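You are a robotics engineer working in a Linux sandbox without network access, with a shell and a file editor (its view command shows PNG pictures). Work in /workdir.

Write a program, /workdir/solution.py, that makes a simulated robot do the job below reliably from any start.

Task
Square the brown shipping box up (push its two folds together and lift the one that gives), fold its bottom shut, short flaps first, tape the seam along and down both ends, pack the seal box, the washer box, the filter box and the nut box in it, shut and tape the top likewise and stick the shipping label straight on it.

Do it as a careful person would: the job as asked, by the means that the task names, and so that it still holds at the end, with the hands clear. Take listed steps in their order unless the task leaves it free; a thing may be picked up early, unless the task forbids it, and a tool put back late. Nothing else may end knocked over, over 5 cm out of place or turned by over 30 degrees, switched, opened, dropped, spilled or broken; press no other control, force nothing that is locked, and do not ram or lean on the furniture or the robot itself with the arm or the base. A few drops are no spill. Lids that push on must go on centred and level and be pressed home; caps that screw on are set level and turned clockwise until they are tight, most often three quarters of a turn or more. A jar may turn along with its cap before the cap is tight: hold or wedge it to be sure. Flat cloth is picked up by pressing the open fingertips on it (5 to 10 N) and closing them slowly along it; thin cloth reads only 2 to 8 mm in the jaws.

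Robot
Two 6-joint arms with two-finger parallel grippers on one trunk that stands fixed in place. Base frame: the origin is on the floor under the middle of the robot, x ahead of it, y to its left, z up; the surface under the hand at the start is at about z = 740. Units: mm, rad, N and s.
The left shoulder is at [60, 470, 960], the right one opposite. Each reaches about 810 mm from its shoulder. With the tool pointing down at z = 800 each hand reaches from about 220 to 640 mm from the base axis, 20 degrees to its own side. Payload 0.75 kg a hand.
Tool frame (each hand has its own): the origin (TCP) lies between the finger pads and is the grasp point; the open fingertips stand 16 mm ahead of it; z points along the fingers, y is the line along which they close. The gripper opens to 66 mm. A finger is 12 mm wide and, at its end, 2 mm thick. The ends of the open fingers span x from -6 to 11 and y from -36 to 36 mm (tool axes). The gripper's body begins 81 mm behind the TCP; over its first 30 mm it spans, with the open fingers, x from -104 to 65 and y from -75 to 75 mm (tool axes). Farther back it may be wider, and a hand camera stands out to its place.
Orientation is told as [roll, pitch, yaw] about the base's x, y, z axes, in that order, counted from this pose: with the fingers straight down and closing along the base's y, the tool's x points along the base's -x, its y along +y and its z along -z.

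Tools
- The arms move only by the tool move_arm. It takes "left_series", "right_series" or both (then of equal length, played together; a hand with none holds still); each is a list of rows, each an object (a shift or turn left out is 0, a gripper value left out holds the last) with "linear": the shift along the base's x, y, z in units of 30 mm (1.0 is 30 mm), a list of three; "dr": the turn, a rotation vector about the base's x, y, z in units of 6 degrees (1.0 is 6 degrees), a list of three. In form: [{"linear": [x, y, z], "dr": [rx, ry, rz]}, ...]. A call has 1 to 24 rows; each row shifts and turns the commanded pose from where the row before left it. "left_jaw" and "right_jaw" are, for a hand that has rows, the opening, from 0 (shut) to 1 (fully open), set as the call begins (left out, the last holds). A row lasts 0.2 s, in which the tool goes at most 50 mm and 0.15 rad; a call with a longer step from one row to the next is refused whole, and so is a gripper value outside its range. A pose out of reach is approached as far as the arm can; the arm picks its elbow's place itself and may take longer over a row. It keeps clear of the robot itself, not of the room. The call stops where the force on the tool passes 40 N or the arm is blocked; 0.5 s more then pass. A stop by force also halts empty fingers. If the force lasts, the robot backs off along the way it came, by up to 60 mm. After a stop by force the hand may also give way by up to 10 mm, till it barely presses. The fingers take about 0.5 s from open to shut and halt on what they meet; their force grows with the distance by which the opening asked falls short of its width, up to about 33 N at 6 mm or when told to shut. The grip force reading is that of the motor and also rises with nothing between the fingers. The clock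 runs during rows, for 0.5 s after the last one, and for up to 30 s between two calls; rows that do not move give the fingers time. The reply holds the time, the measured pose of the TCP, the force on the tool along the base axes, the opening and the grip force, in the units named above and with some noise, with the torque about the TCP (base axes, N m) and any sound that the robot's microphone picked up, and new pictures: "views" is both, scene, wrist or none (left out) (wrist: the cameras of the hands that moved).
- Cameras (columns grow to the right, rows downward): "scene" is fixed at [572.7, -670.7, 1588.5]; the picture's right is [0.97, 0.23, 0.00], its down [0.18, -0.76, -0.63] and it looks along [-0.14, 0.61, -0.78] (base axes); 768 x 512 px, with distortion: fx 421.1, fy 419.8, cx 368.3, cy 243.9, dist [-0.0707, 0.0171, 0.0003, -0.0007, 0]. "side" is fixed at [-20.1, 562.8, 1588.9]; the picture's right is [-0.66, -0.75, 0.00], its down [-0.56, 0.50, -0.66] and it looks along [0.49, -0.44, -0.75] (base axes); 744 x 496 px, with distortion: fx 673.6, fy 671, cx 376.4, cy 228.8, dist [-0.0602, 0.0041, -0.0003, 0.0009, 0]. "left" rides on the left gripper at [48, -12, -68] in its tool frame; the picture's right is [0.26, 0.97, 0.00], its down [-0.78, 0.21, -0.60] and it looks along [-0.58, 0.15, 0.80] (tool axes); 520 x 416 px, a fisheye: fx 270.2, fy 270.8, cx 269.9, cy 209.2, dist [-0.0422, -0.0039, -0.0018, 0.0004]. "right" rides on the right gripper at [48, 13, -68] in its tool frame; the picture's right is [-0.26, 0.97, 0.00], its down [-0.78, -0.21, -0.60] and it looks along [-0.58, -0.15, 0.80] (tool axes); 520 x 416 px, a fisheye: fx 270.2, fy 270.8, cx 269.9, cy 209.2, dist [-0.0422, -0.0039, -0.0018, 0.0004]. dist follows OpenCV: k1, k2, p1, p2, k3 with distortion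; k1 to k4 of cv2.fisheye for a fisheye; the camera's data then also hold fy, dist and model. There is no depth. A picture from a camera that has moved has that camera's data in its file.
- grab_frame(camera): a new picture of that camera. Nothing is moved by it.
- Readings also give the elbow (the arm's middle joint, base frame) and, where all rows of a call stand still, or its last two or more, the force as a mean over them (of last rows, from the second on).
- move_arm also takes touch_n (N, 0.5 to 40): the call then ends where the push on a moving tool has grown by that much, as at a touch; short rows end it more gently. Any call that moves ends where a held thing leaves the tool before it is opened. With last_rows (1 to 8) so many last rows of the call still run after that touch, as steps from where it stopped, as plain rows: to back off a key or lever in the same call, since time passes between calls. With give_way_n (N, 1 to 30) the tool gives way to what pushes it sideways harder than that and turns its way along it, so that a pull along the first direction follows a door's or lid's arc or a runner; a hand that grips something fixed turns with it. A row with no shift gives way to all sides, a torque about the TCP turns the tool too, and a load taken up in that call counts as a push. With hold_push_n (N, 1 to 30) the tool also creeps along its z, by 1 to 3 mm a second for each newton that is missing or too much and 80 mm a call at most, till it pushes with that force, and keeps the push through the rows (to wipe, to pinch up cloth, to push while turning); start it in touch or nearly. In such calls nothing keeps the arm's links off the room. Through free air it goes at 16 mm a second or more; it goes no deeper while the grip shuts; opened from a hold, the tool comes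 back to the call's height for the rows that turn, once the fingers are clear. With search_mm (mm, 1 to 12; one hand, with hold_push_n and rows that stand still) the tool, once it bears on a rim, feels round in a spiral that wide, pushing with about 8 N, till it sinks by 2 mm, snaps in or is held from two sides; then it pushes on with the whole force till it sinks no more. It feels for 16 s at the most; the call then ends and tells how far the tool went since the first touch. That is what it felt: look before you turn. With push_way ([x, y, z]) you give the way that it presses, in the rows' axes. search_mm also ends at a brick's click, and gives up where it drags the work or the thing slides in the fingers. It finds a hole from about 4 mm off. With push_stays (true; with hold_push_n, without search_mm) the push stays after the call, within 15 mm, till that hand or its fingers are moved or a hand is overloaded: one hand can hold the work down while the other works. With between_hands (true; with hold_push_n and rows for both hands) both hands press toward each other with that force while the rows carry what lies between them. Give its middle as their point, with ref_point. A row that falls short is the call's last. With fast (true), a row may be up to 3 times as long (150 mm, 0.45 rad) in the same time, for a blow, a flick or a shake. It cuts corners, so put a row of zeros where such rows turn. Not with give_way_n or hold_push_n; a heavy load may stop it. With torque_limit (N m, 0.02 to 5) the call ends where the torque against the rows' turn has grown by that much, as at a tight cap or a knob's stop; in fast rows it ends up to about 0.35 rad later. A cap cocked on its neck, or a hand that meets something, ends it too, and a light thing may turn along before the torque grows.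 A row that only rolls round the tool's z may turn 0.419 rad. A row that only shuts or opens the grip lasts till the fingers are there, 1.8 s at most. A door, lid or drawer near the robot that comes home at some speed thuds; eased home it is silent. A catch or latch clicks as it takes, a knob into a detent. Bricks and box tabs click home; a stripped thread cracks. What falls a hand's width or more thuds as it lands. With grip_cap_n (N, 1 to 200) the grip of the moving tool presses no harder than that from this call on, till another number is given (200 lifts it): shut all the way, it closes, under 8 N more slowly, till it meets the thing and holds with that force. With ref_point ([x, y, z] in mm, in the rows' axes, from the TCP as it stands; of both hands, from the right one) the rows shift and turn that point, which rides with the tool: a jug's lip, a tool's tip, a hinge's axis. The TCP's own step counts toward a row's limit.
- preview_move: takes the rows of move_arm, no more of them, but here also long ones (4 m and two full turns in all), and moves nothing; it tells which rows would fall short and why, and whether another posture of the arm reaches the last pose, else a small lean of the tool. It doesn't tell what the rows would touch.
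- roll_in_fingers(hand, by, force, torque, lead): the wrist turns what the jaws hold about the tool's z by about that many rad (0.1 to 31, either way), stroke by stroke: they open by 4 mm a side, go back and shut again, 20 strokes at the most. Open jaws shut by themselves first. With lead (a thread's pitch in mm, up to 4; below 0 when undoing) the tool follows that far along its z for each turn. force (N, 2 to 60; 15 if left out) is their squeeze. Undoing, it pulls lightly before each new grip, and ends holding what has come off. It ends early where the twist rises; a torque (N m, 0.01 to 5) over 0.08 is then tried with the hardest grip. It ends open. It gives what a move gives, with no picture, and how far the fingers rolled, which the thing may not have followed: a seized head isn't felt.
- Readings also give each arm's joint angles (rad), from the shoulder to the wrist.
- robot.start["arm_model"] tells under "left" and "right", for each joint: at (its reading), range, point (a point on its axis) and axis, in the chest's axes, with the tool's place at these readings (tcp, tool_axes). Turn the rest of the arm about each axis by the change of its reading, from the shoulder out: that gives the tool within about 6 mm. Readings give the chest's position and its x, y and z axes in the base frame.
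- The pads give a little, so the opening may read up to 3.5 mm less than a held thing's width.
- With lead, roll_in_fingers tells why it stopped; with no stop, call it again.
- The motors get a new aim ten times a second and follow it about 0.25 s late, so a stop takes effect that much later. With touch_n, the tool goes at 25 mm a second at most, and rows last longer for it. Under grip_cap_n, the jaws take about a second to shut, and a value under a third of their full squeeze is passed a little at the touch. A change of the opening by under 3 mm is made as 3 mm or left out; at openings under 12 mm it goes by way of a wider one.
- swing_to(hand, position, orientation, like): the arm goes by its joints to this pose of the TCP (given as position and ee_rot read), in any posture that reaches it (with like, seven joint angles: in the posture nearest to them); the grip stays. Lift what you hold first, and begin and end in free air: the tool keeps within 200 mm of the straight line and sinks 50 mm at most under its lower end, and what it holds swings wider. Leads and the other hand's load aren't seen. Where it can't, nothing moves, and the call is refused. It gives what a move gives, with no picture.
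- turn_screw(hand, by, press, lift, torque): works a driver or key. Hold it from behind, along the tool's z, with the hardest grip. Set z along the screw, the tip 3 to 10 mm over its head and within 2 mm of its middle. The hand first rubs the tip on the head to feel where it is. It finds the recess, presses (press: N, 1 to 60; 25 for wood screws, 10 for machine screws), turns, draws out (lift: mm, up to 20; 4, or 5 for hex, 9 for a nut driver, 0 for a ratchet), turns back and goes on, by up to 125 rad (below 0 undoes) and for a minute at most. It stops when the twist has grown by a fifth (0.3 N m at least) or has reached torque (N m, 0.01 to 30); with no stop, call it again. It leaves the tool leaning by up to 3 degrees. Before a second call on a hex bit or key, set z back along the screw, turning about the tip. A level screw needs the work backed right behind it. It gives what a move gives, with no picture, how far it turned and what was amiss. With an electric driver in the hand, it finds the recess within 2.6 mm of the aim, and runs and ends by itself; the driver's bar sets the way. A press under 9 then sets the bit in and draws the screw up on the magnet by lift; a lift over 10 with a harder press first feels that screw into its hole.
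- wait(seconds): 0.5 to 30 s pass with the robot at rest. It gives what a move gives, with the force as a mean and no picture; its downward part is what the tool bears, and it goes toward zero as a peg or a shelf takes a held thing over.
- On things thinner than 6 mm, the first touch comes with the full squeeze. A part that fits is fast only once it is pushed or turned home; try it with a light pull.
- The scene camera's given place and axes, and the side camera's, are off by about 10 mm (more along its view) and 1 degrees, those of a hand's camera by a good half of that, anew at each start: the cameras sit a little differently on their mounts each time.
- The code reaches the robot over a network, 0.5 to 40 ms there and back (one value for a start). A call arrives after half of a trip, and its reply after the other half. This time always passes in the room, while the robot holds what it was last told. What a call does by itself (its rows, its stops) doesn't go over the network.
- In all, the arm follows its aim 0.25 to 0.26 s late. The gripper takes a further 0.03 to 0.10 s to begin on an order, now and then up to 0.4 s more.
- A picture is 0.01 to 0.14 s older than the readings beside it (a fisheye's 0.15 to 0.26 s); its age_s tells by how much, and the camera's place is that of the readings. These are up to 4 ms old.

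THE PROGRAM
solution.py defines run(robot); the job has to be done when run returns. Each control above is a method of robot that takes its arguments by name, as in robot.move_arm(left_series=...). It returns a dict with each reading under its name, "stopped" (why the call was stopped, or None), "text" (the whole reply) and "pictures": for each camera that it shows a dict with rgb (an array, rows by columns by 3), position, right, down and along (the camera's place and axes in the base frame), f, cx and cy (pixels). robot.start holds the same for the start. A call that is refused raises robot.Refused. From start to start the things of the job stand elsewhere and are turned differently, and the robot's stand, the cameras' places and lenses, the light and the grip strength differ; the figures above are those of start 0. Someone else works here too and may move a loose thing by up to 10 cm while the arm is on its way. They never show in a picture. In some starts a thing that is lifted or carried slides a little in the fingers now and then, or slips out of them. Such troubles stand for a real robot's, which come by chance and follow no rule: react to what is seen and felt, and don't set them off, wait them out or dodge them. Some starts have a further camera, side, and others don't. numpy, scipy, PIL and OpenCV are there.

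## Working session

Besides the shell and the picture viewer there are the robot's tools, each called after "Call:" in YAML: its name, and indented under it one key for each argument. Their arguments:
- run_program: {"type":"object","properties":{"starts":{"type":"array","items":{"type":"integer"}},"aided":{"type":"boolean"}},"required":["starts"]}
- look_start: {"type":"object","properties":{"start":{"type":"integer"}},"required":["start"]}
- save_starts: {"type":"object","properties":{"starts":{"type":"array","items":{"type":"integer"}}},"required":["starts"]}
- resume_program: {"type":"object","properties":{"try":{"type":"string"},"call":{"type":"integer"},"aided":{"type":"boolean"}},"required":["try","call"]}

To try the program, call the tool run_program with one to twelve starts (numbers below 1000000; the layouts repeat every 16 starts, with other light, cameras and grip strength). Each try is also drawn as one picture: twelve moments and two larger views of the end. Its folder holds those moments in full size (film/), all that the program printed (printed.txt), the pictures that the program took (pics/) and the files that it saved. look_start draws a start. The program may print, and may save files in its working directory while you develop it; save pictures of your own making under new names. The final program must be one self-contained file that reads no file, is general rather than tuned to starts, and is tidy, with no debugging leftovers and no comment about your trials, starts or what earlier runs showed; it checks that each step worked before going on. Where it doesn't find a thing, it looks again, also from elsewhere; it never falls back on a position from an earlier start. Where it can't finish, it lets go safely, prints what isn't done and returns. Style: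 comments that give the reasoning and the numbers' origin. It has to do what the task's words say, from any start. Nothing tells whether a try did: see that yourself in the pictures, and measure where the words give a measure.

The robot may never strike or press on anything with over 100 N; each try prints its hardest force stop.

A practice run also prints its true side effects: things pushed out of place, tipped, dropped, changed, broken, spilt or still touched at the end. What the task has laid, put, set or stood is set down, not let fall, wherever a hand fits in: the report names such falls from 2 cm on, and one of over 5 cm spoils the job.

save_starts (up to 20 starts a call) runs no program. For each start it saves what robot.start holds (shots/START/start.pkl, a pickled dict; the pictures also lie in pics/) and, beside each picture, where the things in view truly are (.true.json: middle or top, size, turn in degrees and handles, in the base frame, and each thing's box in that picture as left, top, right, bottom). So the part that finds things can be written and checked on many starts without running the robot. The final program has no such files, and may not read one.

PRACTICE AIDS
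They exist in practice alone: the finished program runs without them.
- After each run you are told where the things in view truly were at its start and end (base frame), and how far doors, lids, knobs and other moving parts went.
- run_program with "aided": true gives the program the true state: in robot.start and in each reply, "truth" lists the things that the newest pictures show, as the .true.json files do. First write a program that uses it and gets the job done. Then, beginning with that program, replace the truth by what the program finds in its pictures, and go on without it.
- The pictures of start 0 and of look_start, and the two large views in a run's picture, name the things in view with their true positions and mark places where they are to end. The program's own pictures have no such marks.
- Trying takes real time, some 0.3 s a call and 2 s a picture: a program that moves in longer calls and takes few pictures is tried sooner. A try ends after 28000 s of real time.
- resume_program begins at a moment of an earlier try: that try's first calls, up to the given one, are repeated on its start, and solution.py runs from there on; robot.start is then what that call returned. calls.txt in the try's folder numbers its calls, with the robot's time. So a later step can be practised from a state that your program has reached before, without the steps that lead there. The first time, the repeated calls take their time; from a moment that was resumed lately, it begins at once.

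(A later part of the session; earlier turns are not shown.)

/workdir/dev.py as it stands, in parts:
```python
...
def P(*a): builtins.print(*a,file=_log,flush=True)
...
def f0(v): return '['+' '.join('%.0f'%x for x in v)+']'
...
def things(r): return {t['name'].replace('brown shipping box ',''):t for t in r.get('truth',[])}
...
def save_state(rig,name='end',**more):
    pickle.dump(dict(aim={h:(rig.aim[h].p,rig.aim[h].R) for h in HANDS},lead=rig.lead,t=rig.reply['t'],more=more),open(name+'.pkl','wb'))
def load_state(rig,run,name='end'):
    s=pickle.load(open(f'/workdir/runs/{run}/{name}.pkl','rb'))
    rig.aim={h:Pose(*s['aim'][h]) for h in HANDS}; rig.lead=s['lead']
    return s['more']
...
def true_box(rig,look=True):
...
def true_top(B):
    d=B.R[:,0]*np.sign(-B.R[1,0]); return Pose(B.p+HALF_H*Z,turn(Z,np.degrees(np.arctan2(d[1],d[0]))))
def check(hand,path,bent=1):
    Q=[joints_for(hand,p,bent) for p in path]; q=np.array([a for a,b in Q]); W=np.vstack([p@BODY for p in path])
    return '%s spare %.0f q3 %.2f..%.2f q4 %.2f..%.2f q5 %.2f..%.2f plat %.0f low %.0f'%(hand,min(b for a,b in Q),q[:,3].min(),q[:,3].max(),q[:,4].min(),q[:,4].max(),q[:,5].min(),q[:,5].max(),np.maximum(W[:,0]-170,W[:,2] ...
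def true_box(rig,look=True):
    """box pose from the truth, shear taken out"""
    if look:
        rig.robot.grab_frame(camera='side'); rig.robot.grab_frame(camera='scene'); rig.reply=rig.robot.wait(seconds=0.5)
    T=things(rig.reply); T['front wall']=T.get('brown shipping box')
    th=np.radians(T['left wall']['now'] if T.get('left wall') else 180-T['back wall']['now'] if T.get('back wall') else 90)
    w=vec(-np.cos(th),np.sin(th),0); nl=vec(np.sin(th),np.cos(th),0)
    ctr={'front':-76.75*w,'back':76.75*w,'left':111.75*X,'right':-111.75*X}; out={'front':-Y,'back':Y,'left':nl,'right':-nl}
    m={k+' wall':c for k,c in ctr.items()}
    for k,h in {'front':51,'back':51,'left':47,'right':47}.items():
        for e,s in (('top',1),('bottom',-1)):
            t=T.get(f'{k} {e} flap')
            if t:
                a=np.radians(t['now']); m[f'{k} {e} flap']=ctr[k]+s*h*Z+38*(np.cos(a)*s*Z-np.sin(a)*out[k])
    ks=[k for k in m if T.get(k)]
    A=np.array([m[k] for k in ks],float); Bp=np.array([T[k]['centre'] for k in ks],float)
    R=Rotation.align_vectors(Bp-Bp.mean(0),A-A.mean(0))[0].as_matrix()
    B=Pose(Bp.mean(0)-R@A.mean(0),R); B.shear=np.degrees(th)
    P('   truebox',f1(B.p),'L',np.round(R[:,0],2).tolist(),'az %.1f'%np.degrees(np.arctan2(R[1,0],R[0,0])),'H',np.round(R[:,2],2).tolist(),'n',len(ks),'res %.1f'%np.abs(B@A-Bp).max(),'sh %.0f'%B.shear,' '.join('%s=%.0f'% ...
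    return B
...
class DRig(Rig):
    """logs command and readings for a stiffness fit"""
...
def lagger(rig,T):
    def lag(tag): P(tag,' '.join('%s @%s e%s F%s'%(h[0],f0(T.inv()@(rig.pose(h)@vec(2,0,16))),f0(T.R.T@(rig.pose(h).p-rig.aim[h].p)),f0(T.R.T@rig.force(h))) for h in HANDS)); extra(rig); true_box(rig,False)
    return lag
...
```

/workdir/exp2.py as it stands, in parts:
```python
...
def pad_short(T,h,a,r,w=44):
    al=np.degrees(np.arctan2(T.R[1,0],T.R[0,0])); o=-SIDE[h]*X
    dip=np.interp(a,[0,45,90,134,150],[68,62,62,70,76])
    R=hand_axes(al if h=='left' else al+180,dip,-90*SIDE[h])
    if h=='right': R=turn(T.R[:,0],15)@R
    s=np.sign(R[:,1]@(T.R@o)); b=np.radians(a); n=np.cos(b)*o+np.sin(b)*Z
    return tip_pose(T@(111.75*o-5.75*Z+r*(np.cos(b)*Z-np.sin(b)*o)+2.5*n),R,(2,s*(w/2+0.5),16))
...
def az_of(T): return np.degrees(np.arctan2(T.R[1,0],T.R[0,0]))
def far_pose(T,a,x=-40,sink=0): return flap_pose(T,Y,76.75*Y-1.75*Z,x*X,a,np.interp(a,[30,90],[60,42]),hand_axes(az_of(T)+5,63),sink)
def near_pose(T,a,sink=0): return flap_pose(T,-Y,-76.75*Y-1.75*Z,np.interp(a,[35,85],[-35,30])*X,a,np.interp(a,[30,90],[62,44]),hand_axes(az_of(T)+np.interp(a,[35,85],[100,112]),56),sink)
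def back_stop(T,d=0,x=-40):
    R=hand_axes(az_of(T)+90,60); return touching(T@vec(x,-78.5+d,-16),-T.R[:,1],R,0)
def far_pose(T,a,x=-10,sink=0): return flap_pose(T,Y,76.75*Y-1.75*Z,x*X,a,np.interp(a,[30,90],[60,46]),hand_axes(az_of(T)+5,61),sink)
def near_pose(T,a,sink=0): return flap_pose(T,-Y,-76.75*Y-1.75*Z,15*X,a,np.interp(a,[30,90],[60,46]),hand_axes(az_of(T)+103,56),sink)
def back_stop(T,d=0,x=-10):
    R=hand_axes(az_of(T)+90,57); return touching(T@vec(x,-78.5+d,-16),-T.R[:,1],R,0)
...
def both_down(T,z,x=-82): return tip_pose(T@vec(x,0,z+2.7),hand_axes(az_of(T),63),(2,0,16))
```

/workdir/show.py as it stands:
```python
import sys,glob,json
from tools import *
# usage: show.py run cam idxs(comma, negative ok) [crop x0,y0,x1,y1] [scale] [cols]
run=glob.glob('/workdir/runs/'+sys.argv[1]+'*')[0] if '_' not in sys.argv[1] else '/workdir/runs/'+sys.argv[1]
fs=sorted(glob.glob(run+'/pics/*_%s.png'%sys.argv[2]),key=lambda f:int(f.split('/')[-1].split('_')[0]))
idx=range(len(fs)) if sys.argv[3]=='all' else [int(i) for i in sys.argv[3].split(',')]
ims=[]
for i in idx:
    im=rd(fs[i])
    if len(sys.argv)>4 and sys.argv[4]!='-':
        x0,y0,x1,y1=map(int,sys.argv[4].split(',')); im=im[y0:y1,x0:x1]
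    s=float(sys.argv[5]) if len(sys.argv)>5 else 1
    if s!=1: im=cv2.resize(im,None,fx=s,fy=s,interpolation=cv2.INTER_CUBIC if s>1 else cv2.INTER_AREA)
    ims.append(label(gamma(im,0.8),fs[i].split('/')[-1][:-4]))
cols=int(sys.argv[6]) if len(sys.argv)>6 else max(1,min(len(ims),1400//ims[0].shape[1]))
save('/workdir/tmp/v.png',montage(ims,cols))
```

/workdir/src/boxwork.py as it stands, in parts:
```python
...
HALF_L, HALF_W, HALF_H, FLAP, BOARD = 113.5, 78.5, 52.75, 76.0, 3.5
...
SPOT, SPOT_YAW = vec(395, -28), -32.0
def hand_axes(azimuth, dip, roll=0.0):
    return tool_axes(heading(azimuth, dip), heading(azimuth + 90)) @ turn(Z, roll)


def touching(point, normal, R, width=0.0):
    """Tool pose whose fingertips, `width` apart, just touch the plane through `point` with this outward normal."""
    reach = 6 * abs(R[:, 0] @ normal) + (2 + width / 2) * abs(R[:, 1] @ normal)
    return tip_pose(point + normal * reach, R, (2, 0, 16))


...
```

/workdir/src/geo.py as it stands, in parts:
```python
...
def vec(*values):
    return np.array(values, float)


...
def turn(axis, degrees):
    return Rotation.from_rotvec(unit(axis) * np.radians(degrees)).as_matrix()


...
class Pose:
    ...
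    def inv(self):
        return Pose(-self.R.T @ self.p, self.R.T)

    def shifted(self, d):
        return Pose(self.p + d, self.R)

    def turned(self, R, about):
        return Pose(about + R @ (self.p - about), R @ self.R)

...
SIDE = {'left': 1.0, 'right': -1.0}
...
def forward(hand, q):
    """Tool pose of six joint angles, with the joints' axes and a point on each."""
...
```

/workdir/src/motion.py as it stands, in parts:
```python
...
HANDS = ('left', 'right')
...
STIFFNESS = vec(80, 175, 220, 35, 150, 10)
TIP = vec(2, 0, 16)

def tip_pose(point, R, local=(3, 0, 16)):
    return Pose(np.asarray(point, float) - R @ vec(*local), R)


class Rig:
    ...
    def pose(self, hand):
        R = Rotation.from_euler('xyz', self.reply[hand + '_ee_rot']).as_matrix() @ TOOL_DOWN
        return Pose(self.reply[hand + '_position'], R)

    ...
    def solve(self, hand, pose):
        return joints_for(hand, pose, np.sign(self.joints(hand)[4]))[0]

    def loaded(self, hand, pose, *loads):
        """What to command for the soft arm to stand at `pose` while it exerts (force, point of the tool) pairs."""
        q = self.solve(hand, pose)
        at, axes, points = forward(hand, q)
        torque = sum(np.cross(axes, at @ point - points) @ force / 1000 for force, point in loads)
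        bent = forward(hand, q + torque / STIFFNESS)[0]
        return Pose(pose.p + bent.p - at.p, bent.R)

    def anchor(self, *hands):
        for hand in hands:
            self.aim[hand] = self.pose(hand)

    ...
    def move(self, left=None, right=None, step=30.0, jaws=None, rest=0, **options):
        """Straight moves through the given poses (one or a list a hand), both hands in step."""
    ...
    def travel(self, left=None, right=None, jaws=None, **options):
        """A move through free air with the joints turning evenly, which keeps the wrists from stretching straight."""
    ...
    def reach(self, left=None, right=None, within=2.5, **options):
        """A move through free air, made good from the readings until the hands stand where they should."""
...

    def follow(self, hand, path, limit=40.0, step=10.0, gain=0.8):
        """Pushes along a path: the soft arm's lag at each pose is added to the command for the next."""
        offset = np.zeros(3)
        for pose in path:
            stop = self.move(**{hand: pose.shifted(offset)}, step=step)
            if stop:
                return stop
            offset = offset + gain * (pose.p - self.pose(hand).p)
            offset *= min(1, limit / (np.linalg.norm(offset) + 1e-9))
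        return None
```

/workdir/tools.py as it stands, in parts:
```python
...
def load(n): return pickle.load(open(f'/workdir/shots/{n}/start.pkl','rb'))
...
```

Call:
resume_program:
  try: "052_start4"
  call: 295
  aided: true

```text
start 4: the program ran to its end; ended at 626 s after 98 calls; force stops 0; side effects: none; picture: runs/053_start4/film.png
truly, at the start (base frame, mm): brown shipping box middle [410.0, 50.0, 742.0], turned -90.0 degrees; seal box middle [631.0, 421.0, 764.0], turned 150.0 degrees; brown shipping box inside top [365.0, 50.0, 818.0], turned -90.0 degrees; washer box middle [579.0, 336.0, 766.0], turned 145.0 degrees; filter box middle [521.0, 489.0, 763.0], turned 147.0 degrees; nut box middle [468.0, 405.0, 765.0], turned 151.0 degrees; shipping label middle [450.0, -450.0, 821.0], turned -90.0 degrees; brown shipping box back bottom flap middle [321.0, -100.0, 751.0], turned to 0.0 degrees (shut 90.0, open 0.0); brown shipping box back wall middle [410.0, -100.0, 751.0], turned to 178.0 degrees (shut 90.0, open 0.0); brown shipping box front bottom flap middle [321.0, 50.0, 742.0], turned to 0.0 degrees (shut 90.0, open 0.0); brown shipping box left bottom flap middle [325.0, 85.0, 748.0], turned to 0.0 degrees (shut 90.0, open 0.0); brown shipping box back top flap middle [499.0, -100.0, 751.0], turned to 0.0 degrees (shut 90.0, open 0.0); brown shipping box left wall middle [410.0, 85.0, 748.0], turned to 2.0 degrees (shut 90.0, open 0.0); brown shipping box front top flap middle [499.0, 50.0, 742.0], turned to 0.0 degrees (shut 90.0, open 0.0); brown shipping box left top flap middle [495.0, 85.0, 748.0], turned to 0.0 degrees (shut 90.0, open 0.0); red tape gun middle [410.0, -315.0, 775.0], turned 0.0 degrees
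truly, at the end (base frame, mm): brown shipping box middle [345.0, -41.0, 792.0], turned 154.0 degrees; seal box middle [409.0, -29.0, 765.0], turned 156.0 degrees; brown shipping box inside top [379.0, 27.0, 748.0], turned 154.0 degrees; washer box middle [358.0, 79.0, 767.0], turned 156.0 degrees; filter box middle [437.0, 39.0, 764.0], turned 155.0 degrees; nut box middle [329.0, 16.0, 766.0], turned 153.0 degrees; shipping label middle [450.0, -450.0, 821.0], turned -90.0 degrees; brown shipping box left top flap middle [462.0, -13.0, 871.0], turned to 32.4 degrees (shut 90.0, open 0.0); brown shipping box right top flap middle [313.0, 60.0, 847.0], turned to 78.5 degrees (shut 90.0, open 0.0); brown shipping box back top flap middle [426.0, 119.0, 870.0], turned to -44.0 degrees (shut 90.0, open 0.0); brown shipping box front top flap middle [333.0, -66.0, 870.0], turned to -44.8 degrees (shut 90.0, open 0.0); brown shipping box left wall middle [480.0, -23.0, 792.0], turned to 90.5 degrees (shut 90.0, open 0.0); brown shipping box right wall middle [279.0, 77.0, 792.0], turned to 90.5 degrees (shut 90.0, open 0.0); brown shipping box back wall middle [414.0, 96.0, 792.0], turned to 89.5 degrees (shut 90.0, open 0.0); brown shipping box left bottom flap middle [446.0, -5.0, 745.0], turned to 89.7 degrees (shut 90.0, open 0.0); brown shipping box right bottom flap middle [313.0, 59.0, 745.0], turned to 89.7 degrees (shut 90.0, open 0.0)
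truly, parts that move: brown shipping box back bottom flap turns from 90 (shut) to 0 (open) degrees: 0 at the start, 0 to 90.2 on the way, 90 at the end; brown shipping box back wall turns from 90 (shut) to 0 (open) degrees: 178 at the start, 89.5 to 178 on the way, 89.5 at the end; brown shipping box front bottom flap turns from 90 (shut) to 0 (open) degrees: 0 at the start, 0 to 90.2 on the way, 90.1 at the end; brown shipping box left bottom flap turns from 90 (shut) to 0 (open) degrees: 0 at the start, 0 to 89.8 on the way, 89.7 at the end; brown shipping box back top flap turns from 90 (shut) to 0 (open) degrees: 0 at the start, -90.4 to 1.2 on the way, -44 at the end; brown shipping box left wall turns from 90 (shut) to 0 (open) degrees: 2 at the start, 2 to 90.5 on the way, 90.5 at the end; brown shipping box front top flap turns from 90 (shut) to 0 (open) degrees: 0 at the start, -91.2 to 0.3 on the way, -44.8 at the end; brown shipping box left top flap turns from 90 (shut) to 0 (open) degrees: 0 at the start, 0 to 59.3 on the way, 32.4 at the end
```

```bash
cd /workdir && W=260 ./last; ./states;  ./py show.py 053 side -4,-3,-2,-1 190,90,470,330 2 2
```

```text
== 053_start4  (393 calls)
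   truebox [401.2 20.9 792.2] az -30.1 H [0, 0, 1.0] sh 90 bb=90 fb=90 bt=-45 ft=-45
up l t512 [409 -18 960] e [1.0 1.3 -5.0] 1.6 F [-10 12 -4] w55.8 q5 1.11
   truebox [397.2 14.9 792.2] az -28.9 H [0, 0, 1.0] sh 90 fb=90 lb=90 bt=-44 ft=-45
('[45 -34 -80]', 0, 150.0)
up l t536 [397 59 960] e [2.5 -1.7 -4.6] 2.0 F [10 -14 1] w49.3 q5 1.61
   truebox [402.8 28.5 792.2] az -32.1 H [0, 0, 1.0] sh 90 bb=90 rb=90 bt=-44 ft=-45
('[-44 42 -78]', 0, 150.0)
up l t562 [440 36 960] e [0.4 0.9 -5.1] 2.0 F [-8 12 -3] w44.5 q5 1.27
   truebox [402.7 28.6 792.1] az -32.1 H [0, 0, 1.0] sh 90 bb=90 lb=90 bt=-44 ft=-45
('[44 41 -81]', 0, 150.0)
up l t590 [365 6 958] e [2.1 -1.3 -7.4] 1.8 F [-8 13 -5] w51.1 q5 1.44
   truebox [396.2 22.9 792.1] az -29.0 H [0, 0, 1.0] sh 90 fb=90 rb=90 bt=-44 ft=-45
('[-45 -34 -79]', 0, 150.0)
   truebox [396.2 22.9 792.1] az -29.0 H [0, 0, 1.0] sh 90 fb=90 rb=90 bt=-44 ft=-45
left spare 156 q3 -0.45..-0.25 q4 0.61..0.79 q5 2.28..2.45 plat 73 low 881
right spare -1 q3 0.42..0.55 q4 1.21..1.69 q5 -0.51..-0.40 plat 217 low 864
   STOP right hand out of reach, approached as far as the arm can: row 1 (row 1: the arm is stretched; short by 9.0 mm and 0.0 rad)
start l @[-104 -3 100] e[0 0 0] F[1 0 3] r @[100 -14 84] e[0 0 0] F[2 3 1]
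   >> right hand out of reach, approached as far as the arm can: row 1 (row 1: the arm is stretched; short by 9.0 mm and 0.0 rad)
   truebox [396.2 23.0 792.0] az -29.0 H [0, 0, 1.0] sh 90 lb=90 rb=90 bt=-44 ft=-45
45 l @[-63 -1 39] e[-2 -1 -0] F[-4 1 6] r @[85 -11 41] e[24 -9 2] F[14 17 5]
   truebox [395.5 21.9 792.1] az -29.5 H [0, 0, 1.0] sh 90 lb=90 rb=90 bt=-44 ft=-45 lt=15 rt=43
90 l @[-45 -2 9] e[-0 -2 2] F[-1 -1 6] r @[76 -11 31] e[31 -9 24] F[10 2 19]
   truebox [395.5 21.8 792.1] az -29.5 H [0, 0, 1.0] sh 90 bb=90 rb=90 bt=-44 ft=-45 lt=40 rt=89
135 l @[-53 3 -27] e[2 3 2] F[-6 3 5] r @[70 1 23] e[14 2 53] F[6 2 29]
   truebox [399.0 28.5 792.3] az -26.7 H [0, 0, 1.0] sh 90 bb=90 fb=90 rb=90 ft=-45 lt=52 rt=132
150 l @[-52 5 -29] e[11 5 10] F[-0 3 8] r @[68 5 18] e[3 6 58] F[2 -1 35]
   truebox [400.5 30.6 792.2] az -26.0 H [0, 0, 1.0] sh 90 bb=90 fb=90 rb=90 ft=-45 lt=59 rt=132
held l @[-52 5 -30] e[11 5 10] F[4 0 9] r @[68 6 18] e[3 6 58] F[1 -4 33]
   truebox [400.5 30.9 792.1] az -25.9 H [0, 0, 1.0] sh 90 bb=90 fb=90 bt=-44 ft=-45 lt=59 rt=132
60 l @[-55 3 25] e[-3 3 -5] F[7 -6 -3] r @[58 -9 32] e[6 -6 1] F[-5 -15 1]
   truebox [380.4 27.0 792.2] az -26.2 H [0, 0, 1.0] sh 90 bb=90 lb=90 bt=-44 ft=-45 lt=43 rt=79
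out l t625 [345 53 945] e [0.0 -0.4 -4.4] 0.4 F [-1 1 -4] w44.1 q5 0.81
out r t625 [447 -18 950] e [0.7 -7.6 0.5] 1.1 F [-11 -9 -2] w43.6 q5 1.69
   truebox [379.6 27.1 792.1] az -26.3 H [0, 0, 1.0] sh 90 bb=90 lb=90 bt=-44 ft=-45 lt=32 rt=78
053_start4 packed@377 short@393
```

View /workdir/tmp/v.png

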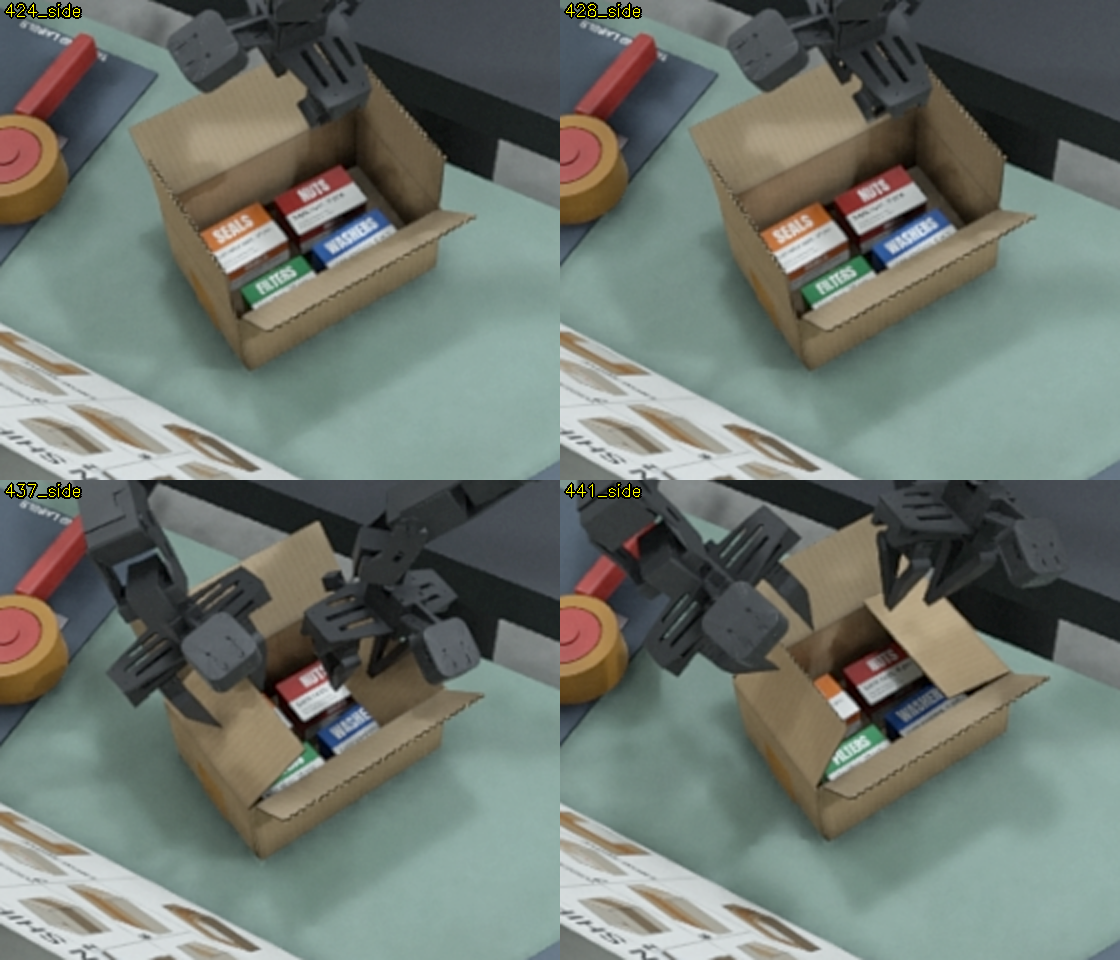

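```bash
cd /workdir && cat >> exp4.py <<'EOF'
def far_pinch(T,a=0):
    """a: the far flap's angle inward"""
    p=T.inv()@Pose(T@vec(XF-3,76.75,50),hand_axes(az_of(T),68 if a>-10 else 55))
    return T@p.turned(turn(X,a),vec(0,76.75,-1.75))
def flap_now(rig,T,y):
    I=things(rig.reply); up='top' if T.p[2]<880 else 'bottom'
    c=[t for k,t in I.items() if k.endswith(up+' flap') and k.split()[0] in('front','back') and (T.inv()@vec(*t['centre']))[1]*y>0]
    return c[0]['now']
if __name__=='__main__':
    for a in (-45,-30,0): print(check('left',[far_pinch(T,a),far_pinch(T,a)@Pose([0,0,-60])]))
EOF
./py exp4.py | tail -3
cat > solution.py <<'EOF'
import sys
sys.path.insert(0,'/workdir')
from exp4 import *
def run(robot):
    rig=DRig(robot); S=load_state(rig,'053_start4','packed')
    B=true_box(rig); T=true_top(B); lag=lagger(rig,T)
    T2=Pose([*SPOT,T.p[2]],turn(Z,SPOT_YAW)); af=flap_now(rig,T,1)
    out=lambda T:T.R@turn(X,af)@Z
    rig.travel(left=far_pinch(T,af).shifted(55*out(T)+20*Z),jaws={'left':40})
    rig.reach(left=[far_pinch(T,af).shifted(50*out(T)),far_pinch(T,af)])
    rig.move(jaws={'left':0},rest=3); true_box(rig,False)
    rig.reach(left=far_pinch(T2,af),step=10); true_box(rig,False)
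    rig.move(jaws={'left':44},rest=2); rig.move(left=far_pinch(T2,af).shifted(55*out(T2)))
    B=true_box(rig); T=true_top(B); lag=lagger(rig,T)
    at=lambda a:{h:pad_short(T,h,a,47) for h in HANDS}
    for h in HANDS: P(check(h,[at(a)[h] for a in range(-18,150,12)]))
    def arc(a,b,step=8):
        A=np.linspace(a,b,int(abs(a-b)/12)+2)[1:]; rig.move(**{h:[at(x)[h] for x in A] for h in HANDS},step=step); lag(b)
    rig.move(left=rig.aim['left'].shifted(40*Z))
    rig.travel(**{h:p.shifted(50*Z) for h,p in at(-18).items()})
    rig.reach(**at(-18)); lag('start')
    arc(-18,45); arc(45,90); arc(90,135); arc(135,150)
    rig.reply=robot.wait(seconds=5); lag('held')
    arc(150,60,15)
    rig.move(**{h:rig.aim[h].shifted(60*Z) for h in HANDS},jaws={'left':40,'right':0})
    B=true_box(rig); T=true_top(B); lag=lagger(rig,T); W=T.R[:,1]
    save_state(rig,'short')
    af=flap_now(rig,T,1); an=flap_now(rig,T,-1)
    rig.travel(left=far_pinch(T,af).shifted(55*out(T)+20*Z),right=near_pose(T,an-15).shifted(vec(0,0,80)-30*W))
    rig.reach(left=[far_pinch(T,af).shifted(50*out(T)),far_pinch(T,af)],right=[near_pose(T,an-15).shifted(-30*W),near_pose(T,an-15)])
    rig.move(jaws={'left':0},rest=3); lag('pinched')
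    hold=rig.pose('left'); a=an-8; shift=0
    for k in range(20):
        to=min(90,a+14); ff=9*min(1,max(0,to-an)/40)*np.cos(np.radians(to))
        rig.move(right=near_pose(T,to,sink=np.interp(to,[0,20,90],[0,5,12])).shifted(shift*W),left=rig.loaded('left',hold,(-ff*W,vec(0,0,0))),step=8)
        shift=(rig.pose('left').p-hold.p)@W
        tip=T.inv()@(rig.pose('right')@vec(2,0,16)); a=np.degrees(np.arctan2(tip[1]-shift+76.75,tip[2]+1.75)+np.arcsin(6/np.hypot(tip[1]-shift+76.75,tip[2]+1.75)))
        lag('to %.0f a %.0f shift %.0f'%(to,a,shift))
        if to==90: break
    rig.reply=robot.wait(seconds=3); lag('held')
    rig.move(right=[near_pose(T,a).shifted(shift*W) for a in (70,45,20)],step=15)
    rig.move(jaws={'left':30},rest=2); rig.anchor(*HANDS)
    rig.move(left=rig.aim['left'].shifted(50*out(T)),right=back_stop(T,-25).shifted(40*Z),jaws={'right':60})
    B=true_box(rig); T=true_top(B); lag=lagger(rig,T)
    save_state(rig,'near')
    rig.move(left=far_pose(T,af-15).shifted(25*Z+25*W),jaws={'left':0})
    rig.reach(left=[far_pose(T,af-15).shifted(25*W),far_pose(T,af-15).shifted(5*W)],right=back_stop(T,-15)); lag('start')
    rig.move(right=back_stop(T,3),step=6); lag('backed')
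    rig.follow('left',[far_pose(T,a) for a in (-48,-36,-24,-12)]); lag('far')
    rig.follow('left',[far_pose(T,a) for a in (0,8,16,24,34)]); lag('far')
    rig.follow('left',[far_pose(T,a) for a in (46,58,70,82,90,90)]); lag('far')
    rig.reply=robot.wait(seconds=3)
    rig.move(left=[far_pose(T,a) for a in (75,55,35,15)],step=15); lag('back')
    rig.move(left=both_down(T,90),right=back_stop(T,-50).shifted(60*Z),jaws={'left':66})
    B=true_box(rig); T=true_top(B); lag=lagger(rig,T)
    save_state(rig,'broken')
EOF
```

```text
left spare 194 q3 1.44..1.53 q4 0.59..0.66 q5 -0.97..-0.92 plat 169 low 866
left spare 185 q3 0.94..1.04 q4 0.38..0.45 q5 -0.57..-0.49 plat 152 low 890
left spare 110 q3 -0.18..-0.17 q4 0.84..0.95 q5 0.45..0.45 plat 152 low 932
```

Call:
resume_program:
  try: "053_start4"
  call: 377
  aided: true

```text
start 4: the program ran to its end; ended at 698 s after 70 calls; force stops 4, the hardest at 49 N; side effects: ct carton is still touched; ct carton right is still touched; ct carton back top is still touched; ct carton front top is still touched; picture: runs/054_start4/film.png
truly, at the start (base frame, mm): brown shipping box middle [410.0, 50.0, 742.0], turned -90.0 degrees; seal box middle [631.0, 421.0, 764.0], turned 150.0 degrees; brown shipping box inside top [365.0, 50.0, 818.0], turned -90.0 degrees; washer box middle [579.0, 336.0, 766.0], turned 145.0 degrees; filter box middle [521.0, 489.0, 763.0], turned 147.0 degrees; nut box middle [468.0, 405.0, 765.0], turned 151.0 degrees; shipping label middle [450.0, -450.0, 821.0], turned -90.0 degrees; brown shipping box back bottom flap middle [321.0, -100.0, 751.0], turned to 0.0 degrees (shut 90.0, open 0.0); brown shipping box back wall middle [410.0, -100.0, 751.0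], turned to 178.0 degrees (shut 90.0, open 0.0); brown shipping box front bottom flap middle [321.0, 50.0, 742.0], turned to 0.0 degrees (shut 90.0, open 0.0); brown shipping box left bottom flap middle [325.0, 85.0, 748.0], turned to 0.0 degrees (shut 90.0, open 0.0); brown shipping box back top flap middle [499.0, -100.0, 751.0], turned to 0.0 degrees (shut 90.0, open 0.0); brown shipping box left wall middle [410.0, 85.0, 748.0], turned to 2.0 degrees (shut 90.0, open 0.0); brown shipping box front top flap middle [499.0, 50.0, 742.0], turned to 0.0 degrees (shut 90.0, open 0.0); brown shipping box left top flap middle [495.0, 85.0, 748.0], turned to 0.0 degrees (shut 90.0, open 0.0); red tape gun middle [410.0, -315.0, 775.0], turned 0.0 degrees
truly, at the end (base frame, mm): brown shipping box middle [250.0, -57.0, 790.0], turned 121.0 degrees; seal box middle [289.0, -45.0, 780.0], turned 119.0 degrees; brown shipping box inside top [326.0, -12.0, 791.0], turned 121.0 degrees; washer box middle [283.0, 46.0, 808.0], turned 121.0 degrees; filter box middle [324.0, -18.0, 805.0], turned 119.0 degrees; nut box middle [246.0, 22.0, 782.0], turned 121.0 degrees; shipping label middle [450.0, -450.0, 821.0], turned -90.0 degrees; brown shipping box back top flap middle [321.0, -9.0, 944.0], turned to 2.7 degrees (shut 90.0, open 0.0); brown shipping box front top flap middle [196.0, -89.0, 844.0], turned to -44.5 degrees (shut 90.0, open 0.0); brown shipping box back wall middle [361.0, 14.0, 868.0], turned to 91.9 degrees (shut 90.0, open 0.0); brown shipping box right top flap middle [241.0, 29.0, 882.0], turned to 69.0 degrees (shut 90.0, open 0.0); brown shipping box left top flap middle [318.0, -125.0, 899.0], turned to 24.6 degrees (shut 90.0, open 0.0); brown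 shipping box right wall middle [248.0, 75.0, 829.0], turned to 88.0 degrees (shut 90.0, open 0.0); brown shipping box back bottom flap middle [355.0, 11.0, 805.0], turned to 89.9 degrees (shut 90.0, open 0.0); brown shipping box right bottom flap middle [289.0, 55.0, 789.0], turned to 89.7 degrees (shut 90.0, open 0.0); brown shipping box front bottom flap middle [300.0, -27.0, 766.0], turned to 89.9 degrees (shut 90.0, open 0.0)
truly, parts that move: brown shipping box back bottom flap turns from 90 (shut) to 0 (open) degrees: 0 at the start, 0 to 90.1 on the way, 89.9 at the end; brown shipping box back wall turns from 90 (shut) to 0 (open) degrees: 178 at the start, 89.5 to 178 on the way, 91.9 at the end; brown shipping box front bottom flap turns from 90 (shut) to 0 (open) degrees: 0 at the start, 0 to 90.1 on the way, 89.9 at the end; brown shipping box left bottom flap turns from 90 (shut) to 0 (open) degrees: 0 at the start, 0 to 89.8 on the way, 89.7 at the end; brown shipping box back top flap turns from 90 (shut) to 0 (open) degrees: 0 at the start, -45.1 to 2.7 on the way, 2.7 at the end; brown shipping box left wall turns from 90 (shut) to 0 (open) degrees: 2 at the start, 2 to 90.5 on the way, 88 at the end; brown shipping box front top flap turns from 90 (shut) to 0 (open) degrees: 0 at the start, -54.6 to 0 on the way, -44.5 at the end; brown shipping box left top flap turns from 90 (shut) to 0 (open) degrees: 0 at the start, -31.7 to 54.6 on the way, 24.6 at the end
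```

```bash
cd /workdir && W=260 ./last | sed 's/ bb=90//; s/ fb=90//; s/ lb=90//; s/ rb=90//; s/truebox//'; ./states
```

```text
== 054_start4  (447 calls)
    [396.0 22.7 792.2] az -29.0 H [0, 0, 1.0] sh 90 bt=-44 ft=-45
    [395.7 22.8 792.2] az -28.9 H [0, 0, 1.0] sh 90 bt=-44
    [394.6 -30.5 792.6] az -32.1 H [0, 0, 1.0] sh 90 bt=-44 ft=-45
    [394.6 -30.5 792.1] az -32.1 H [0, 0, 1.0] sh 90 bt=-44 ft=-45
left spare 113 q3 -0.39..-0.22 q4 0.69..0.85 q5 2.23..2.37 plat 73 low 881
right spare 40 q3 0.45..0.58 q4 1.06..1.38 q5 -0.63..-0.56 plat 212 low 864
start l @[-108 -1 45] e[0 0 0] F[6 -6 -1] r @[107 -3 46] e[0 0 0] F[-5 -11 -0]
    [385.3 -28.4 792.0] az -28.2 H [0, 0, 1.0] sh 90 bt=-44 ft=-45 rt=-2
45 l @[-62 -1 41] e[-2 -1 1] F[-8 4 4] r @[80 -1 44] e[19 1 5] F[7 5 8]
    [390.5 -32.7 792.0] az -28.0 H [0, 0, 1.0] sh 90 bt=-44 ft=-45 lt=19 rt=44
90 l @[-44 -2 9] e[1 -2 2] F[-4 3 6] r @[72 -1 30] e[27 1 23] F[3 -10 21]
    [390.4 -32.8 792.1] az -28.0 H [0, 0, 1.0] sh 90 bt=-44 ft=-45 lt=43 rt=89
   STOP stopped in row 8 (right hand): the force on the tool passed its limit at 44 N (the readings are from after the stop); the commanded pose is now the measured one
135 l @[-44 5 -19] e[0 0 0] F[6 -2 0] r @[68 12 25] e[0 0 0] F[-1 -2 3]
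   >> stops so far: 1, the hardest at 44 N
   >> stopped in row 8 (right hand): the force on the tool passed its limit at 44 N (the readings are from after the stop); the commanded pose is now the measured one
    [395.7 -24.1 792.2] az -25.4 H [0, 0, 1.0] sh 90 bt=-44 lt=51 rt=119
   STOP stopped in row 9 (right hand): the force on the tool passed its limit at 49 N (the readings are from after the stop); the commanded pose is now the measured one
150 l @[-52 4 -25] e[0 0 0] F[-3 1 1] r @[67 13 22] e[0 0 0] F[-1 -2 3]
   >> stops so far: 2, the hardest at 49 N
   >> stopped in row 9 (right hand): the force on the tool passed its limit at 49 N (the readings are from after the stop); the commanded pose is now the measured one
    [396.0 -23.5 792.2] az -25.3 H [0, 0, 1.0] sh 90 bt=-44 lt=55 rt=128
held l @[-52 4 -24] e[1 0 1] F[1 -2 1] r @[69 13 24] e[2 0 2] F[0 -1 3]
   >> stops so far: 2, the hardest at 49 N
    [396.0 -23.5 792.2] az -25.3 H [0, 0, 1.0] sh 90 bt=-44 lt=50 rt=127
60 l @[-52 1 26] e[0 1 -4] F[10 -6 -2] r @[55 -1 38] e[3 1 8] F[-5 -13 -0]
   >> stops so far: 2, the hardest at 49 N
    [371.8 -24.0 792.1] az -26.3 H [0, 0, 1.0] sh 90 bt=-44 ft=-45 lt=29 rt=76
    [323.8 -11.7 808.5] az -22.4 H [-0.13, 0.07, 0.99] sh 90 bt=-44 ft=-45 lt=-32 rt=76
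   STOP stopped in row 4 (right hand): the held thing left the tool; the commanded pose is now the measured one
pinched l @[-15 102 26] e[0 0 0] F[2 -0 0] r @[-48 -136 17] e[0 0 0] F[-1 0 1]
   >> stops so far: 2, the hardest at 49 N
    [307.6 -72.8 792.3] az -70.8 H [0, 0, 1.0] sh 87 bt=-45 ft=-40 lt=25 rt=75
to -39 a -41 shift -1 l @[-16 101 25] e[-0 1 -1] F[-1 2 -3] r @[-20 -122 40] e[0 -0 -2] F[0 -1 -5]
   >> stops so far: 2, the hardest at 49 N
    [307.6 -72.8 792.3] az -70.8 H [0, 0, 1.0] sh 87 bt=-45 ft=-40 lt=25 rt=75
to -27 a -25 shift -8 l @[-19 94 27] e[0 0 -0] F[-1 1 -1] r @[-19 -113 47] e[1 -0 -3] F[-1 -6 -1]
   >> stops so far: 2, the hardest at 49 N
    [307.6 -72.8 792.3] az -70.8 H [0, 0, 1.0] sh 87 bt=-45 ft=-40 lt=25 rt=75
to -11 a -3 shift -18 l @[-24 84 29] e[-0 -1 -0] F[-1 1 -2] r @[-20 -104 54] e[0 -0 -4] F[-0 -7 -1]
   >> stops so far: 2, the hardest at 49 N
    [307.6 -72.8 792.3] az -70.8 H [0, 0, 1.0] sh 87 bt=-45 ft=-40 lt=25 rt=75
to 11 a 18 shift -22 l @[-25 79 31] e[0 -2 1] F[-2 1 -1] r @[-20 -86 56] e[0 -0 -4] F[0 -7 0]
   >> stops so far: 2, the hardest at 49 N
    [307.6 -72.8 792.3] az -70.8 H [0, 0, 1.0] sh 87 bt=-45 ft=-40 lt=25 rt=75
to 32 a 40 shift -18 l @[-22 83 31] e[1 -1 2] F[1 -1 -1] r @[-18 -65 44] e[2 -0 -6] F[-1 -7 -1]
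   >> stops so far: 2, the hardest at 49 N
    [307.6 -72.8 792.3] az -70.8 H [0, 0, 1.0] sh 87 bt=-45 ft=-40 lt=25 rt=75
to 54 a 68 shift -14 l @[-20 88 30] e[1 -2 2] F[2 -2 0] r @[-17 -47 22] e[2 -1 -4] F[-1 -8 0]
   >> stops so far: 2, the hardest at 49 N
    [307.6 -72.9 792.4] az -70.8 H [0, 0, 1.0] sh 87 bt=-45 ft=-40 lt=25 rt=75
to 82 a 106 shift -4 l @[-16 98 27] e[0 -1 1] F[3 -2 0] r @[-18 -42 -6] e[2 -2 -5] F[0 -0 5]
   >> stops so far: 2, the hardest at 49 N
    [307.5 -72.1 792.3] az -70.8 H [0, 0, 1.0] sh 87 bt=-45 ft=-40 lt=25 rt=78
to 90 a 114 shift -1 l @[-16 101 25] e[-2 -1 -1] F[3 -2 -2] r @[-18 -35 -14] e[2 -3 -6] F[-1 -10 2]
   >> stops so far: 2, the hardest at 49 N
    [308.0 -67.3 792.3] az -70.7 H [0, 0, 1.0] sh 87 bt=-45 ft=-40 lt=25 rt=80
held l @[-17 102 24] e[-2 0 -1] F[3 -1 -2] r @[-18 -35 -14] e[2 -2 -5] F[-1 -9 2]
   >> stops so far: 2, the hardest at 49 N
    [308.4 -66.5 792.3] az -70.6 H [0, 0, 1.0] sh 87 bt=-45 ft=-40 lt=25 rt=79
    [308.2 -66.3 792.2] az -70.7 H [0, 0, 1.0] sh 87 bt=-45 ft=-40 lt=25 rt=70
   STOP right hand out of reach, approached as far as the arm can: row 2 (row 2: the arm would meet the robot's body; short by 8.0 mm and 0.017 rad)
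start l @[-23 135 18] e[0 0 0] F[12 6 -3] r @[-20 -87 3] e[0 0 0] F[3 1 25]
   >> right hand out of reach, approached as far as the arm can: row 2 (row 2: the arm would meet the robot's body; short by 8.0 mm and 0.017 rad)
   >> stops so far: 2, the hardest at 49 N
    [289.9 -73.6 800.3] az -80.2 H [-0.11, -0.01, 0.99] sh 87 bt=-39 ft=-49 lt=25 rt=69
   STOP stopped in row 4 (right hand): the force on the tool passed its limit at 47 N (the readings are from after the stop); the commanded pose is now the measured one
backed l @[-25 135 18] e[-1 -0 -1] F[-6 -1 -1] r @[-20 -79 3] e[0 0 0] F[-1 2 1]
   >> right hand out of reach, approached as far as the arm can: row 4 (row 4: the arm would meet the robot's body; short by 4.0 mm and 0.017 rad)
   >> stops so far: 3, the hardest at 49 N
   >> stopped in row 4 (right hand): the force on the tool passed its limit at 47 N (the readings are from after the stop); the commanded pose is now the measured one
    [293.3 -70.5 795.1] az -80.0 H [-0.04, -0.01, 1.0] sh 87 bt=-29 ft=-52 lt=25 rt=69
far l @[-21 98 61] e[-1 14 -3] F[11 6 0] r @[-20 -80 4] e[-1 -1 0] F[-2 1 2]
   >> stops so far: 3, the hardest at 49 N
    [292.7 -67.8 793.7] az -78.2 H [-0.02, 0, 1.0] sh 87 bt=-17 ft=-53 lt=25 rt=69
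far l @[-19 67 63] e[-1 51 18] F[9 14 9] r @[-26 -87 3] e[-6 -8 -0] F[-2 -3 3]
   >> stops so far: 3, the hardest at 49 N
    [280.2 -72.0 792.6] az -81.8 H [-0.01, 0, 1.0] sh 87 bt=1 ft=-54 lt=25 rt=69
   STOP stopped in row 2 (left hand): the force on the tool passed its limit at 40 N (the readings are from after the stop); the commanded pose is now the measured one
far l @[-11 73 59] e[0 0 0] F[-3 -0 -2] r @[-27 -89 3] e[-7 -10 -1] F[1 -0 0]
   >> stops so far: 4, the hardest at 49 N
   >> stopped in row 2 (left hand): the force on the tool passed its limit at 40 N (the readings are from after the stop); the commanded pose is now the measured one
    [276.9 -73.0 792.2] az -82.9 H [0, 0, 1.0] sh 88 ft=-55 lt=25 rt=69
back l @[-19 65 65] e[1 -1 5] F[-10 -3 -0] r @[-30 -93 3] e[-10 -14 -0] F[-1 -2 0]
   >> stops so far: 4, the hardest at 49 N
    [272.6 -69.4 792.2] az -81.7 H [0, 0, 1.0] sh 88 bt=-5 ft=-54 lt=25 rt=69
    [305.2 -21.3 829.2] az -59.4 H [-0.44, -0.26, 0.86] sh 88 bt=3 ft=-44 lt=25 rt=69
054_start4 short@405 near@424 broken@447
```

```bash
cd /workdir && python3 - <<'EOF'
s=open('src/motion.py').read()
a=s.index('    def follow(self')
s=s[:a]+'''    def compliance(self, hand, pose, point=TIP):
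        """How far (mm) a point of the tool gives for each newton on it."""
        at, axes, points = forward(hand, self.solve(hand, pose))
        J = np.cross(axes, at @ point - points).T
        return J @ (J / STIFFNESS).T / 1000

    def push(self, paths, forces, limit=18.0, gain=0.6, step=8.0, every=2):
        """Leads the fingertips along paths against a load. The expected forces are fed forward, and what the
        tips still lag behind is turned into more force, up to `limit` newtons."""
        trim = {h: np.zeros(3) for h in paths}
        count = len(next(iter(paths.values())))
        for first in range(0, count, every):
            ways = {}
            for h in paths:
                ways[h] = []
                for pose, force in list(zip(paths[h], forces[h]))[first:first + every]:
                    ways[h].append(self.loaded(h, pose, (capped(force + trim[h], limit), TIP)))
            stop = self.move(**ways, step=step)
            if stop:
                return stop
            for h in paths:
                k = min(first + every, count) - 1
                lag = paths[h][k] @ TIP - self.pose(h) @ TIP
                # Joint friction takes up about 3 mm, which is no sign of a missing force.
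                more = np.linalg.solve(self.compliance(h, paths[h][k]) + np.eye(3), lag)
                trim[h] = capped(forces[h][k] + trim[h] + gain * more, limit) - forces[h][k]
        return None
'''
s=s.replace('''def tip_pose(''','''def capped(v, limit):
    return v * min(1.0, limit / (np.linalg.norm(v) + 1e-9))


def tip_pose(''')
open('src/motion.py','w').write(s)
EOF
cat > src/closing.py <<'EOF'
from boxwork import *

LONG_HINGE, SHORT_HINGE = vec(0, 76.75, -1.75), vec(111.75, 0, -5.75)
# The long flaps are worked a little off the middle, towards the left arm, which has less reach to spare.
ALONG = -20.0


def hinge_of(out):
    return out * (abs(out[0]) * SHORT_HINGE[0] + abs(out[1]) * LONG_HINGE[1]) + Z * (SHORT_HINGE[2] if out[0] else LONG_HINGE[2])


def flap_axes(out, angle):
    """Direction from hinge to edge, and outer normal, of a flap folded inward by `angle` (axes of the top)."""
    a = np.radians(angle)
    return np.cos(a) * Z - np.sin(a) * out, np.cos(a) * out + np.sin(a) * Z


def short_pose(hand, angle, width=48.0, radius=52.0):
    """The pad of the outer finger lies on the short flap; the inner finger hangs free beyond its edge."""
    out = -SIDE[hand] * X
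    dip = np.interp(angle, [0, 45, 90, 134, 150], [68, 62, 62, 70, 76])
    R = hand_axes(0, dip, -90) if hand == 'left' else turn(X, 15) @ hand_axes(180, dip, 90)
    up, normal = flap_axes(out, angle)
    pad = vec(2, np.sign(R[:, 1] @ out) * (width / 2 + 0.5), 16)
    return tip_pose(hinge_of(out) + radius * up + 2.5 * normal, R, pad)


def long_pose(hand, angle):
    """Shut fingertips on the outer face of the long flap on that hand's side."""
    out = SIDE[hand] * Y
    R = hand_axes(5, 61) if hand == 'left' else hand_axes(95, 56)
    up, normal = flap_axes(out, angle)
    radius = np.interp(angle, [30, 90], [62, 48])
    return touching(hinge_of(out) + ALONG * X + radius * up + BOARD / 2 * normal, normal, R)


def pinch_pose(angle):
    """Left hand astride the far flap."""
    upright = Pose([ALONG - 3, 76.75, 50], hand_axes(0, np.interp(angle, [-25, -10], [55, 68])))
    return upright.turned(turn(X, angle), LONG_HINGE)


def back_stop(gap):
    return touching(vec(ALONG, -HALF_W - gap, -16), -Y, hand_axes(90, 57))


def crease_force(angle, rest, full):
    """A crease is elastic over the first 45 degrees and then yields at about the same moment."""
    return full * np.clip((angle - rest) / 35, 0, 1)


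def fold_short_flaps(rig, top, rests, depth):
    at = lambda angle: {h: top[h] @ short_pose(h, angle[h]) for h in HANDS}
    start = at({h: rests[h] - 16 for h in HANDS})
    rig.travel(**{h: p.shifted(62 * Z) for h, p in start.items()}, jaws={h: 48 for h in HANDS})
    rig.reach(**{h: p.shifted(45 * Z) for h, p in start.items()})
    rig.reach(**start, step=12)
    angles = {h: np.r_[np.linspace(rests[h] - 4, depth, 14), depth, depth] for h in HANDS}
    paths = {h: [top[h] @ short_pose(h, a) for a in angles[h]] for h in HANDS}
    forces = {h: [-top[h].R @ flap_axes(-SIDE[h] * X, a)[1] * crease_force(a, rests[h], 6) for a in angles[h]]
              for h in HANDS}
    rig.push(paths, forces, limit=14)
    rig.robot.wait(seconds=2)
    rig.move(**{h: [top[h] @ short_pose(h, 100), (top[h] @ short_pose(h, 90)).shifted(85 * Z)] for h in HANDS}, step=15)


def pinch_far_flap(rig, top, angle):
    pose = top @ pinch_pose(angle)
    clear = pose.shifted(55 * top.R @ flap_axes(Y, angle)[0])
    rig.travel(left=clear.shifted(max(0, top.p[2] + 115 - clear.p[2]) * Z), jaws={'left': 44})
    rig.reach(left=clear)
    rig.reach(left=pose, step=15)
    rig.move(jaws={'left': 0}, rest=3)


def leave_far_flap(rig, top, angle):
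    rig.move(jaws={'left': 40}, rest=2)
    rig.anchor('left')
    clear = rig.aim['left'].shifted(55 * top.R @ flap_axes(Y, angle)[0])
    rig.move(left=[clear, clear.shifted(max(0, top.p[2] + 115 - clear.p[2]) * Z)], step=20)


def fold_near_flap(rig, top, rest):
    """The left hand holds the far flap. It gives by a centimetre, and the box with it, so the right hand follows."""
    T, across = top['right'], top['right'].R[:, 1]
    hold = rig.pose('left')
    start = T @ long_pose('right', rest - 14)
    beside = start.shifted(-across * np.interp(rest, [-30, 0], [30, 5]))
    rig.travel(right=beside.shifted((T.p[2] + 115 - beside.p[2]) * Z), jaws={'right': 0})
    rig.reach(right=[beside, start], step=20)
    angle, shift = rest - 8, 0.0
    for _ in range(16):
        to = min(90, angle + 15)
        force = -T.R @ flap_axes(-Y, to)[1] * crease_force(to, rest, 9)
        rig.move(right=rig.loaded('right', (T @ long_pose('right', to)).shifted(shift * across), (force, TIP)),
                 left=rig.loaded('left', hold, (-across * (force @ across), np.zeros(3))), step=8)
        shift = (rig.pose('left').p - hold.p) @ across
        _, y, z = T.inv() @ (rig.pose('right') @ TIP) - hinge_of(-Y) - shift * Y
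        angle = np.degrees(np.arctan2(y, z) + np.arcsin(min(1, 6 / np.hypot(y, z))))
        rig.note('near to %.0f a %.0f shift %.0f' % (to, angle, shift))
        if to == 90:
            break
    rig.robot.wait(seconds=2)
    rig.move(right=[(T @ long_pose('right', a)).shifted(shift * across) for a in (70, 45, 20)]
             + [(T @ back_stop(30)).shifted(70 * Z)], left=hold, step=15)


def fold_far_flap(rig, top, rest):
    """The right hand, which is stiff that way, backs the near wall."""
    T, across = top['left'], top['left'].R[:, 1]
    start = T @ long_pose('left', rest - 16)
    beside = start.shifted(across * np.interp(rest, [-30, 0], [25, 5]))
    rig.travel(left=beside.shifted((T.p[2] + 115 - beside.p[2]) * Z), right=(top['right'] @ back_stop(25)).shifted(30 * Z),
               jaws={'left': 0, 'right': 60})
    rig.reach(left=[beside, start], right=top['right'] @ back_stop(15), step=20)
    rig.move(right=top['right'] @ back_stop(-3), step=6)
    angles = np.r_[np.arange(rest - 4, 85, 11), 90, 90, 90]
    rig.push({'left': [T @ long_pose('left', a) for a in angles]},
             {'left': [-T.R @ flap_axes(Y, a)[1] * crease_force(a, rest, 8) for a in angles]}, limit=15, every=1)
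    rig.note('far down')
    rig.robot.wait(seconds=2)
    rig.move(left=[T @ long_pose('left', a) for a in (75, 55, 35)] + [(T @ long_pose('left', 25)).shifted(40 * Z)], step=15)
    rig.move(right=(top['right'] @ back_stop(50)).shifted(70 * Z))
EOF
cat >> dev.py <<'EOF'
def true_state(rig,look=True):
    B=true_box(rig,look); T=true_top(B); I=things(rig.reply); up='top' if T.p[2]<880 else 'bottom'; A={}
    for k,t in I.items():
        if k.endswith(up+' flap'):
            c=T.inv()@vec(*t['centre'])
            A[('near' if c[1]<0 else 'far') if k.split()[0] in('front','back') else ('left' if c[0]<0 else 'right')]=t['now']
    return T,A
def _note(self,tag):
    P(tag,' '.join('%s e%s F%s'%(h[0],f0(self.pose(h).p-self.aim[h].p),f0(self.force(h))) for h in HANDS))
    try: true_box(self,False)
    except Exception as e: pass
Rig.note=_note
EOF
sed -i "s/^    P('   truebox',f1(B.p),'L',np.round(R\[:,0\],2).tolist(),'az/    P('   box',f0(B.p),'az/; s/'n',len(ks),'res %.1f'%np.abs(B@A-Bp).max(),'sh/'sh/" dev.py
cat > solution.py <<'EOF'
import sys
sys.path.insert(0,'/workdir')
from dev import *
from closing import *
def run(robot):
    rig=DRig(robot); S=load_state(rig,'053_start4','packed')
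    both=lambda T:{h:T for h in HANDS}
    T,A=true_state(rig); T2=Pose([*SPOT,T.p[2]],turn(Z,SPOT_YAW))
    pinch_far_flap(rig,T,A['far']); rig.note('pinched')
    rig.reach(left=T2@pinch_pose(A['far']),step=10); leave_far_flap(rig,T2,A['far'])
    T,A=true_state(rig); save_state(rig,'placed')
    fold_short_flaps(rig,both(T),A,138)
    T,A=true_state(rig); save_state(rig,'short')
    if min(A['left'],A['right'])<60: return
    pinch_far_flap(rig,T,A['far']); rig.note('pinched')
    fold_near_flap(rig,both(T),A['near']); leave_far_flap(rig,T,A['far'])
    T,A=true_state(rig); save_state(rig,'near')
    if A['near']<30: return
    fold_far_flap(rig,both(T),A['far'])
    T,A=true_state(rig); save_state(rig,'broken')
EOF
```

```text
(no output)
```

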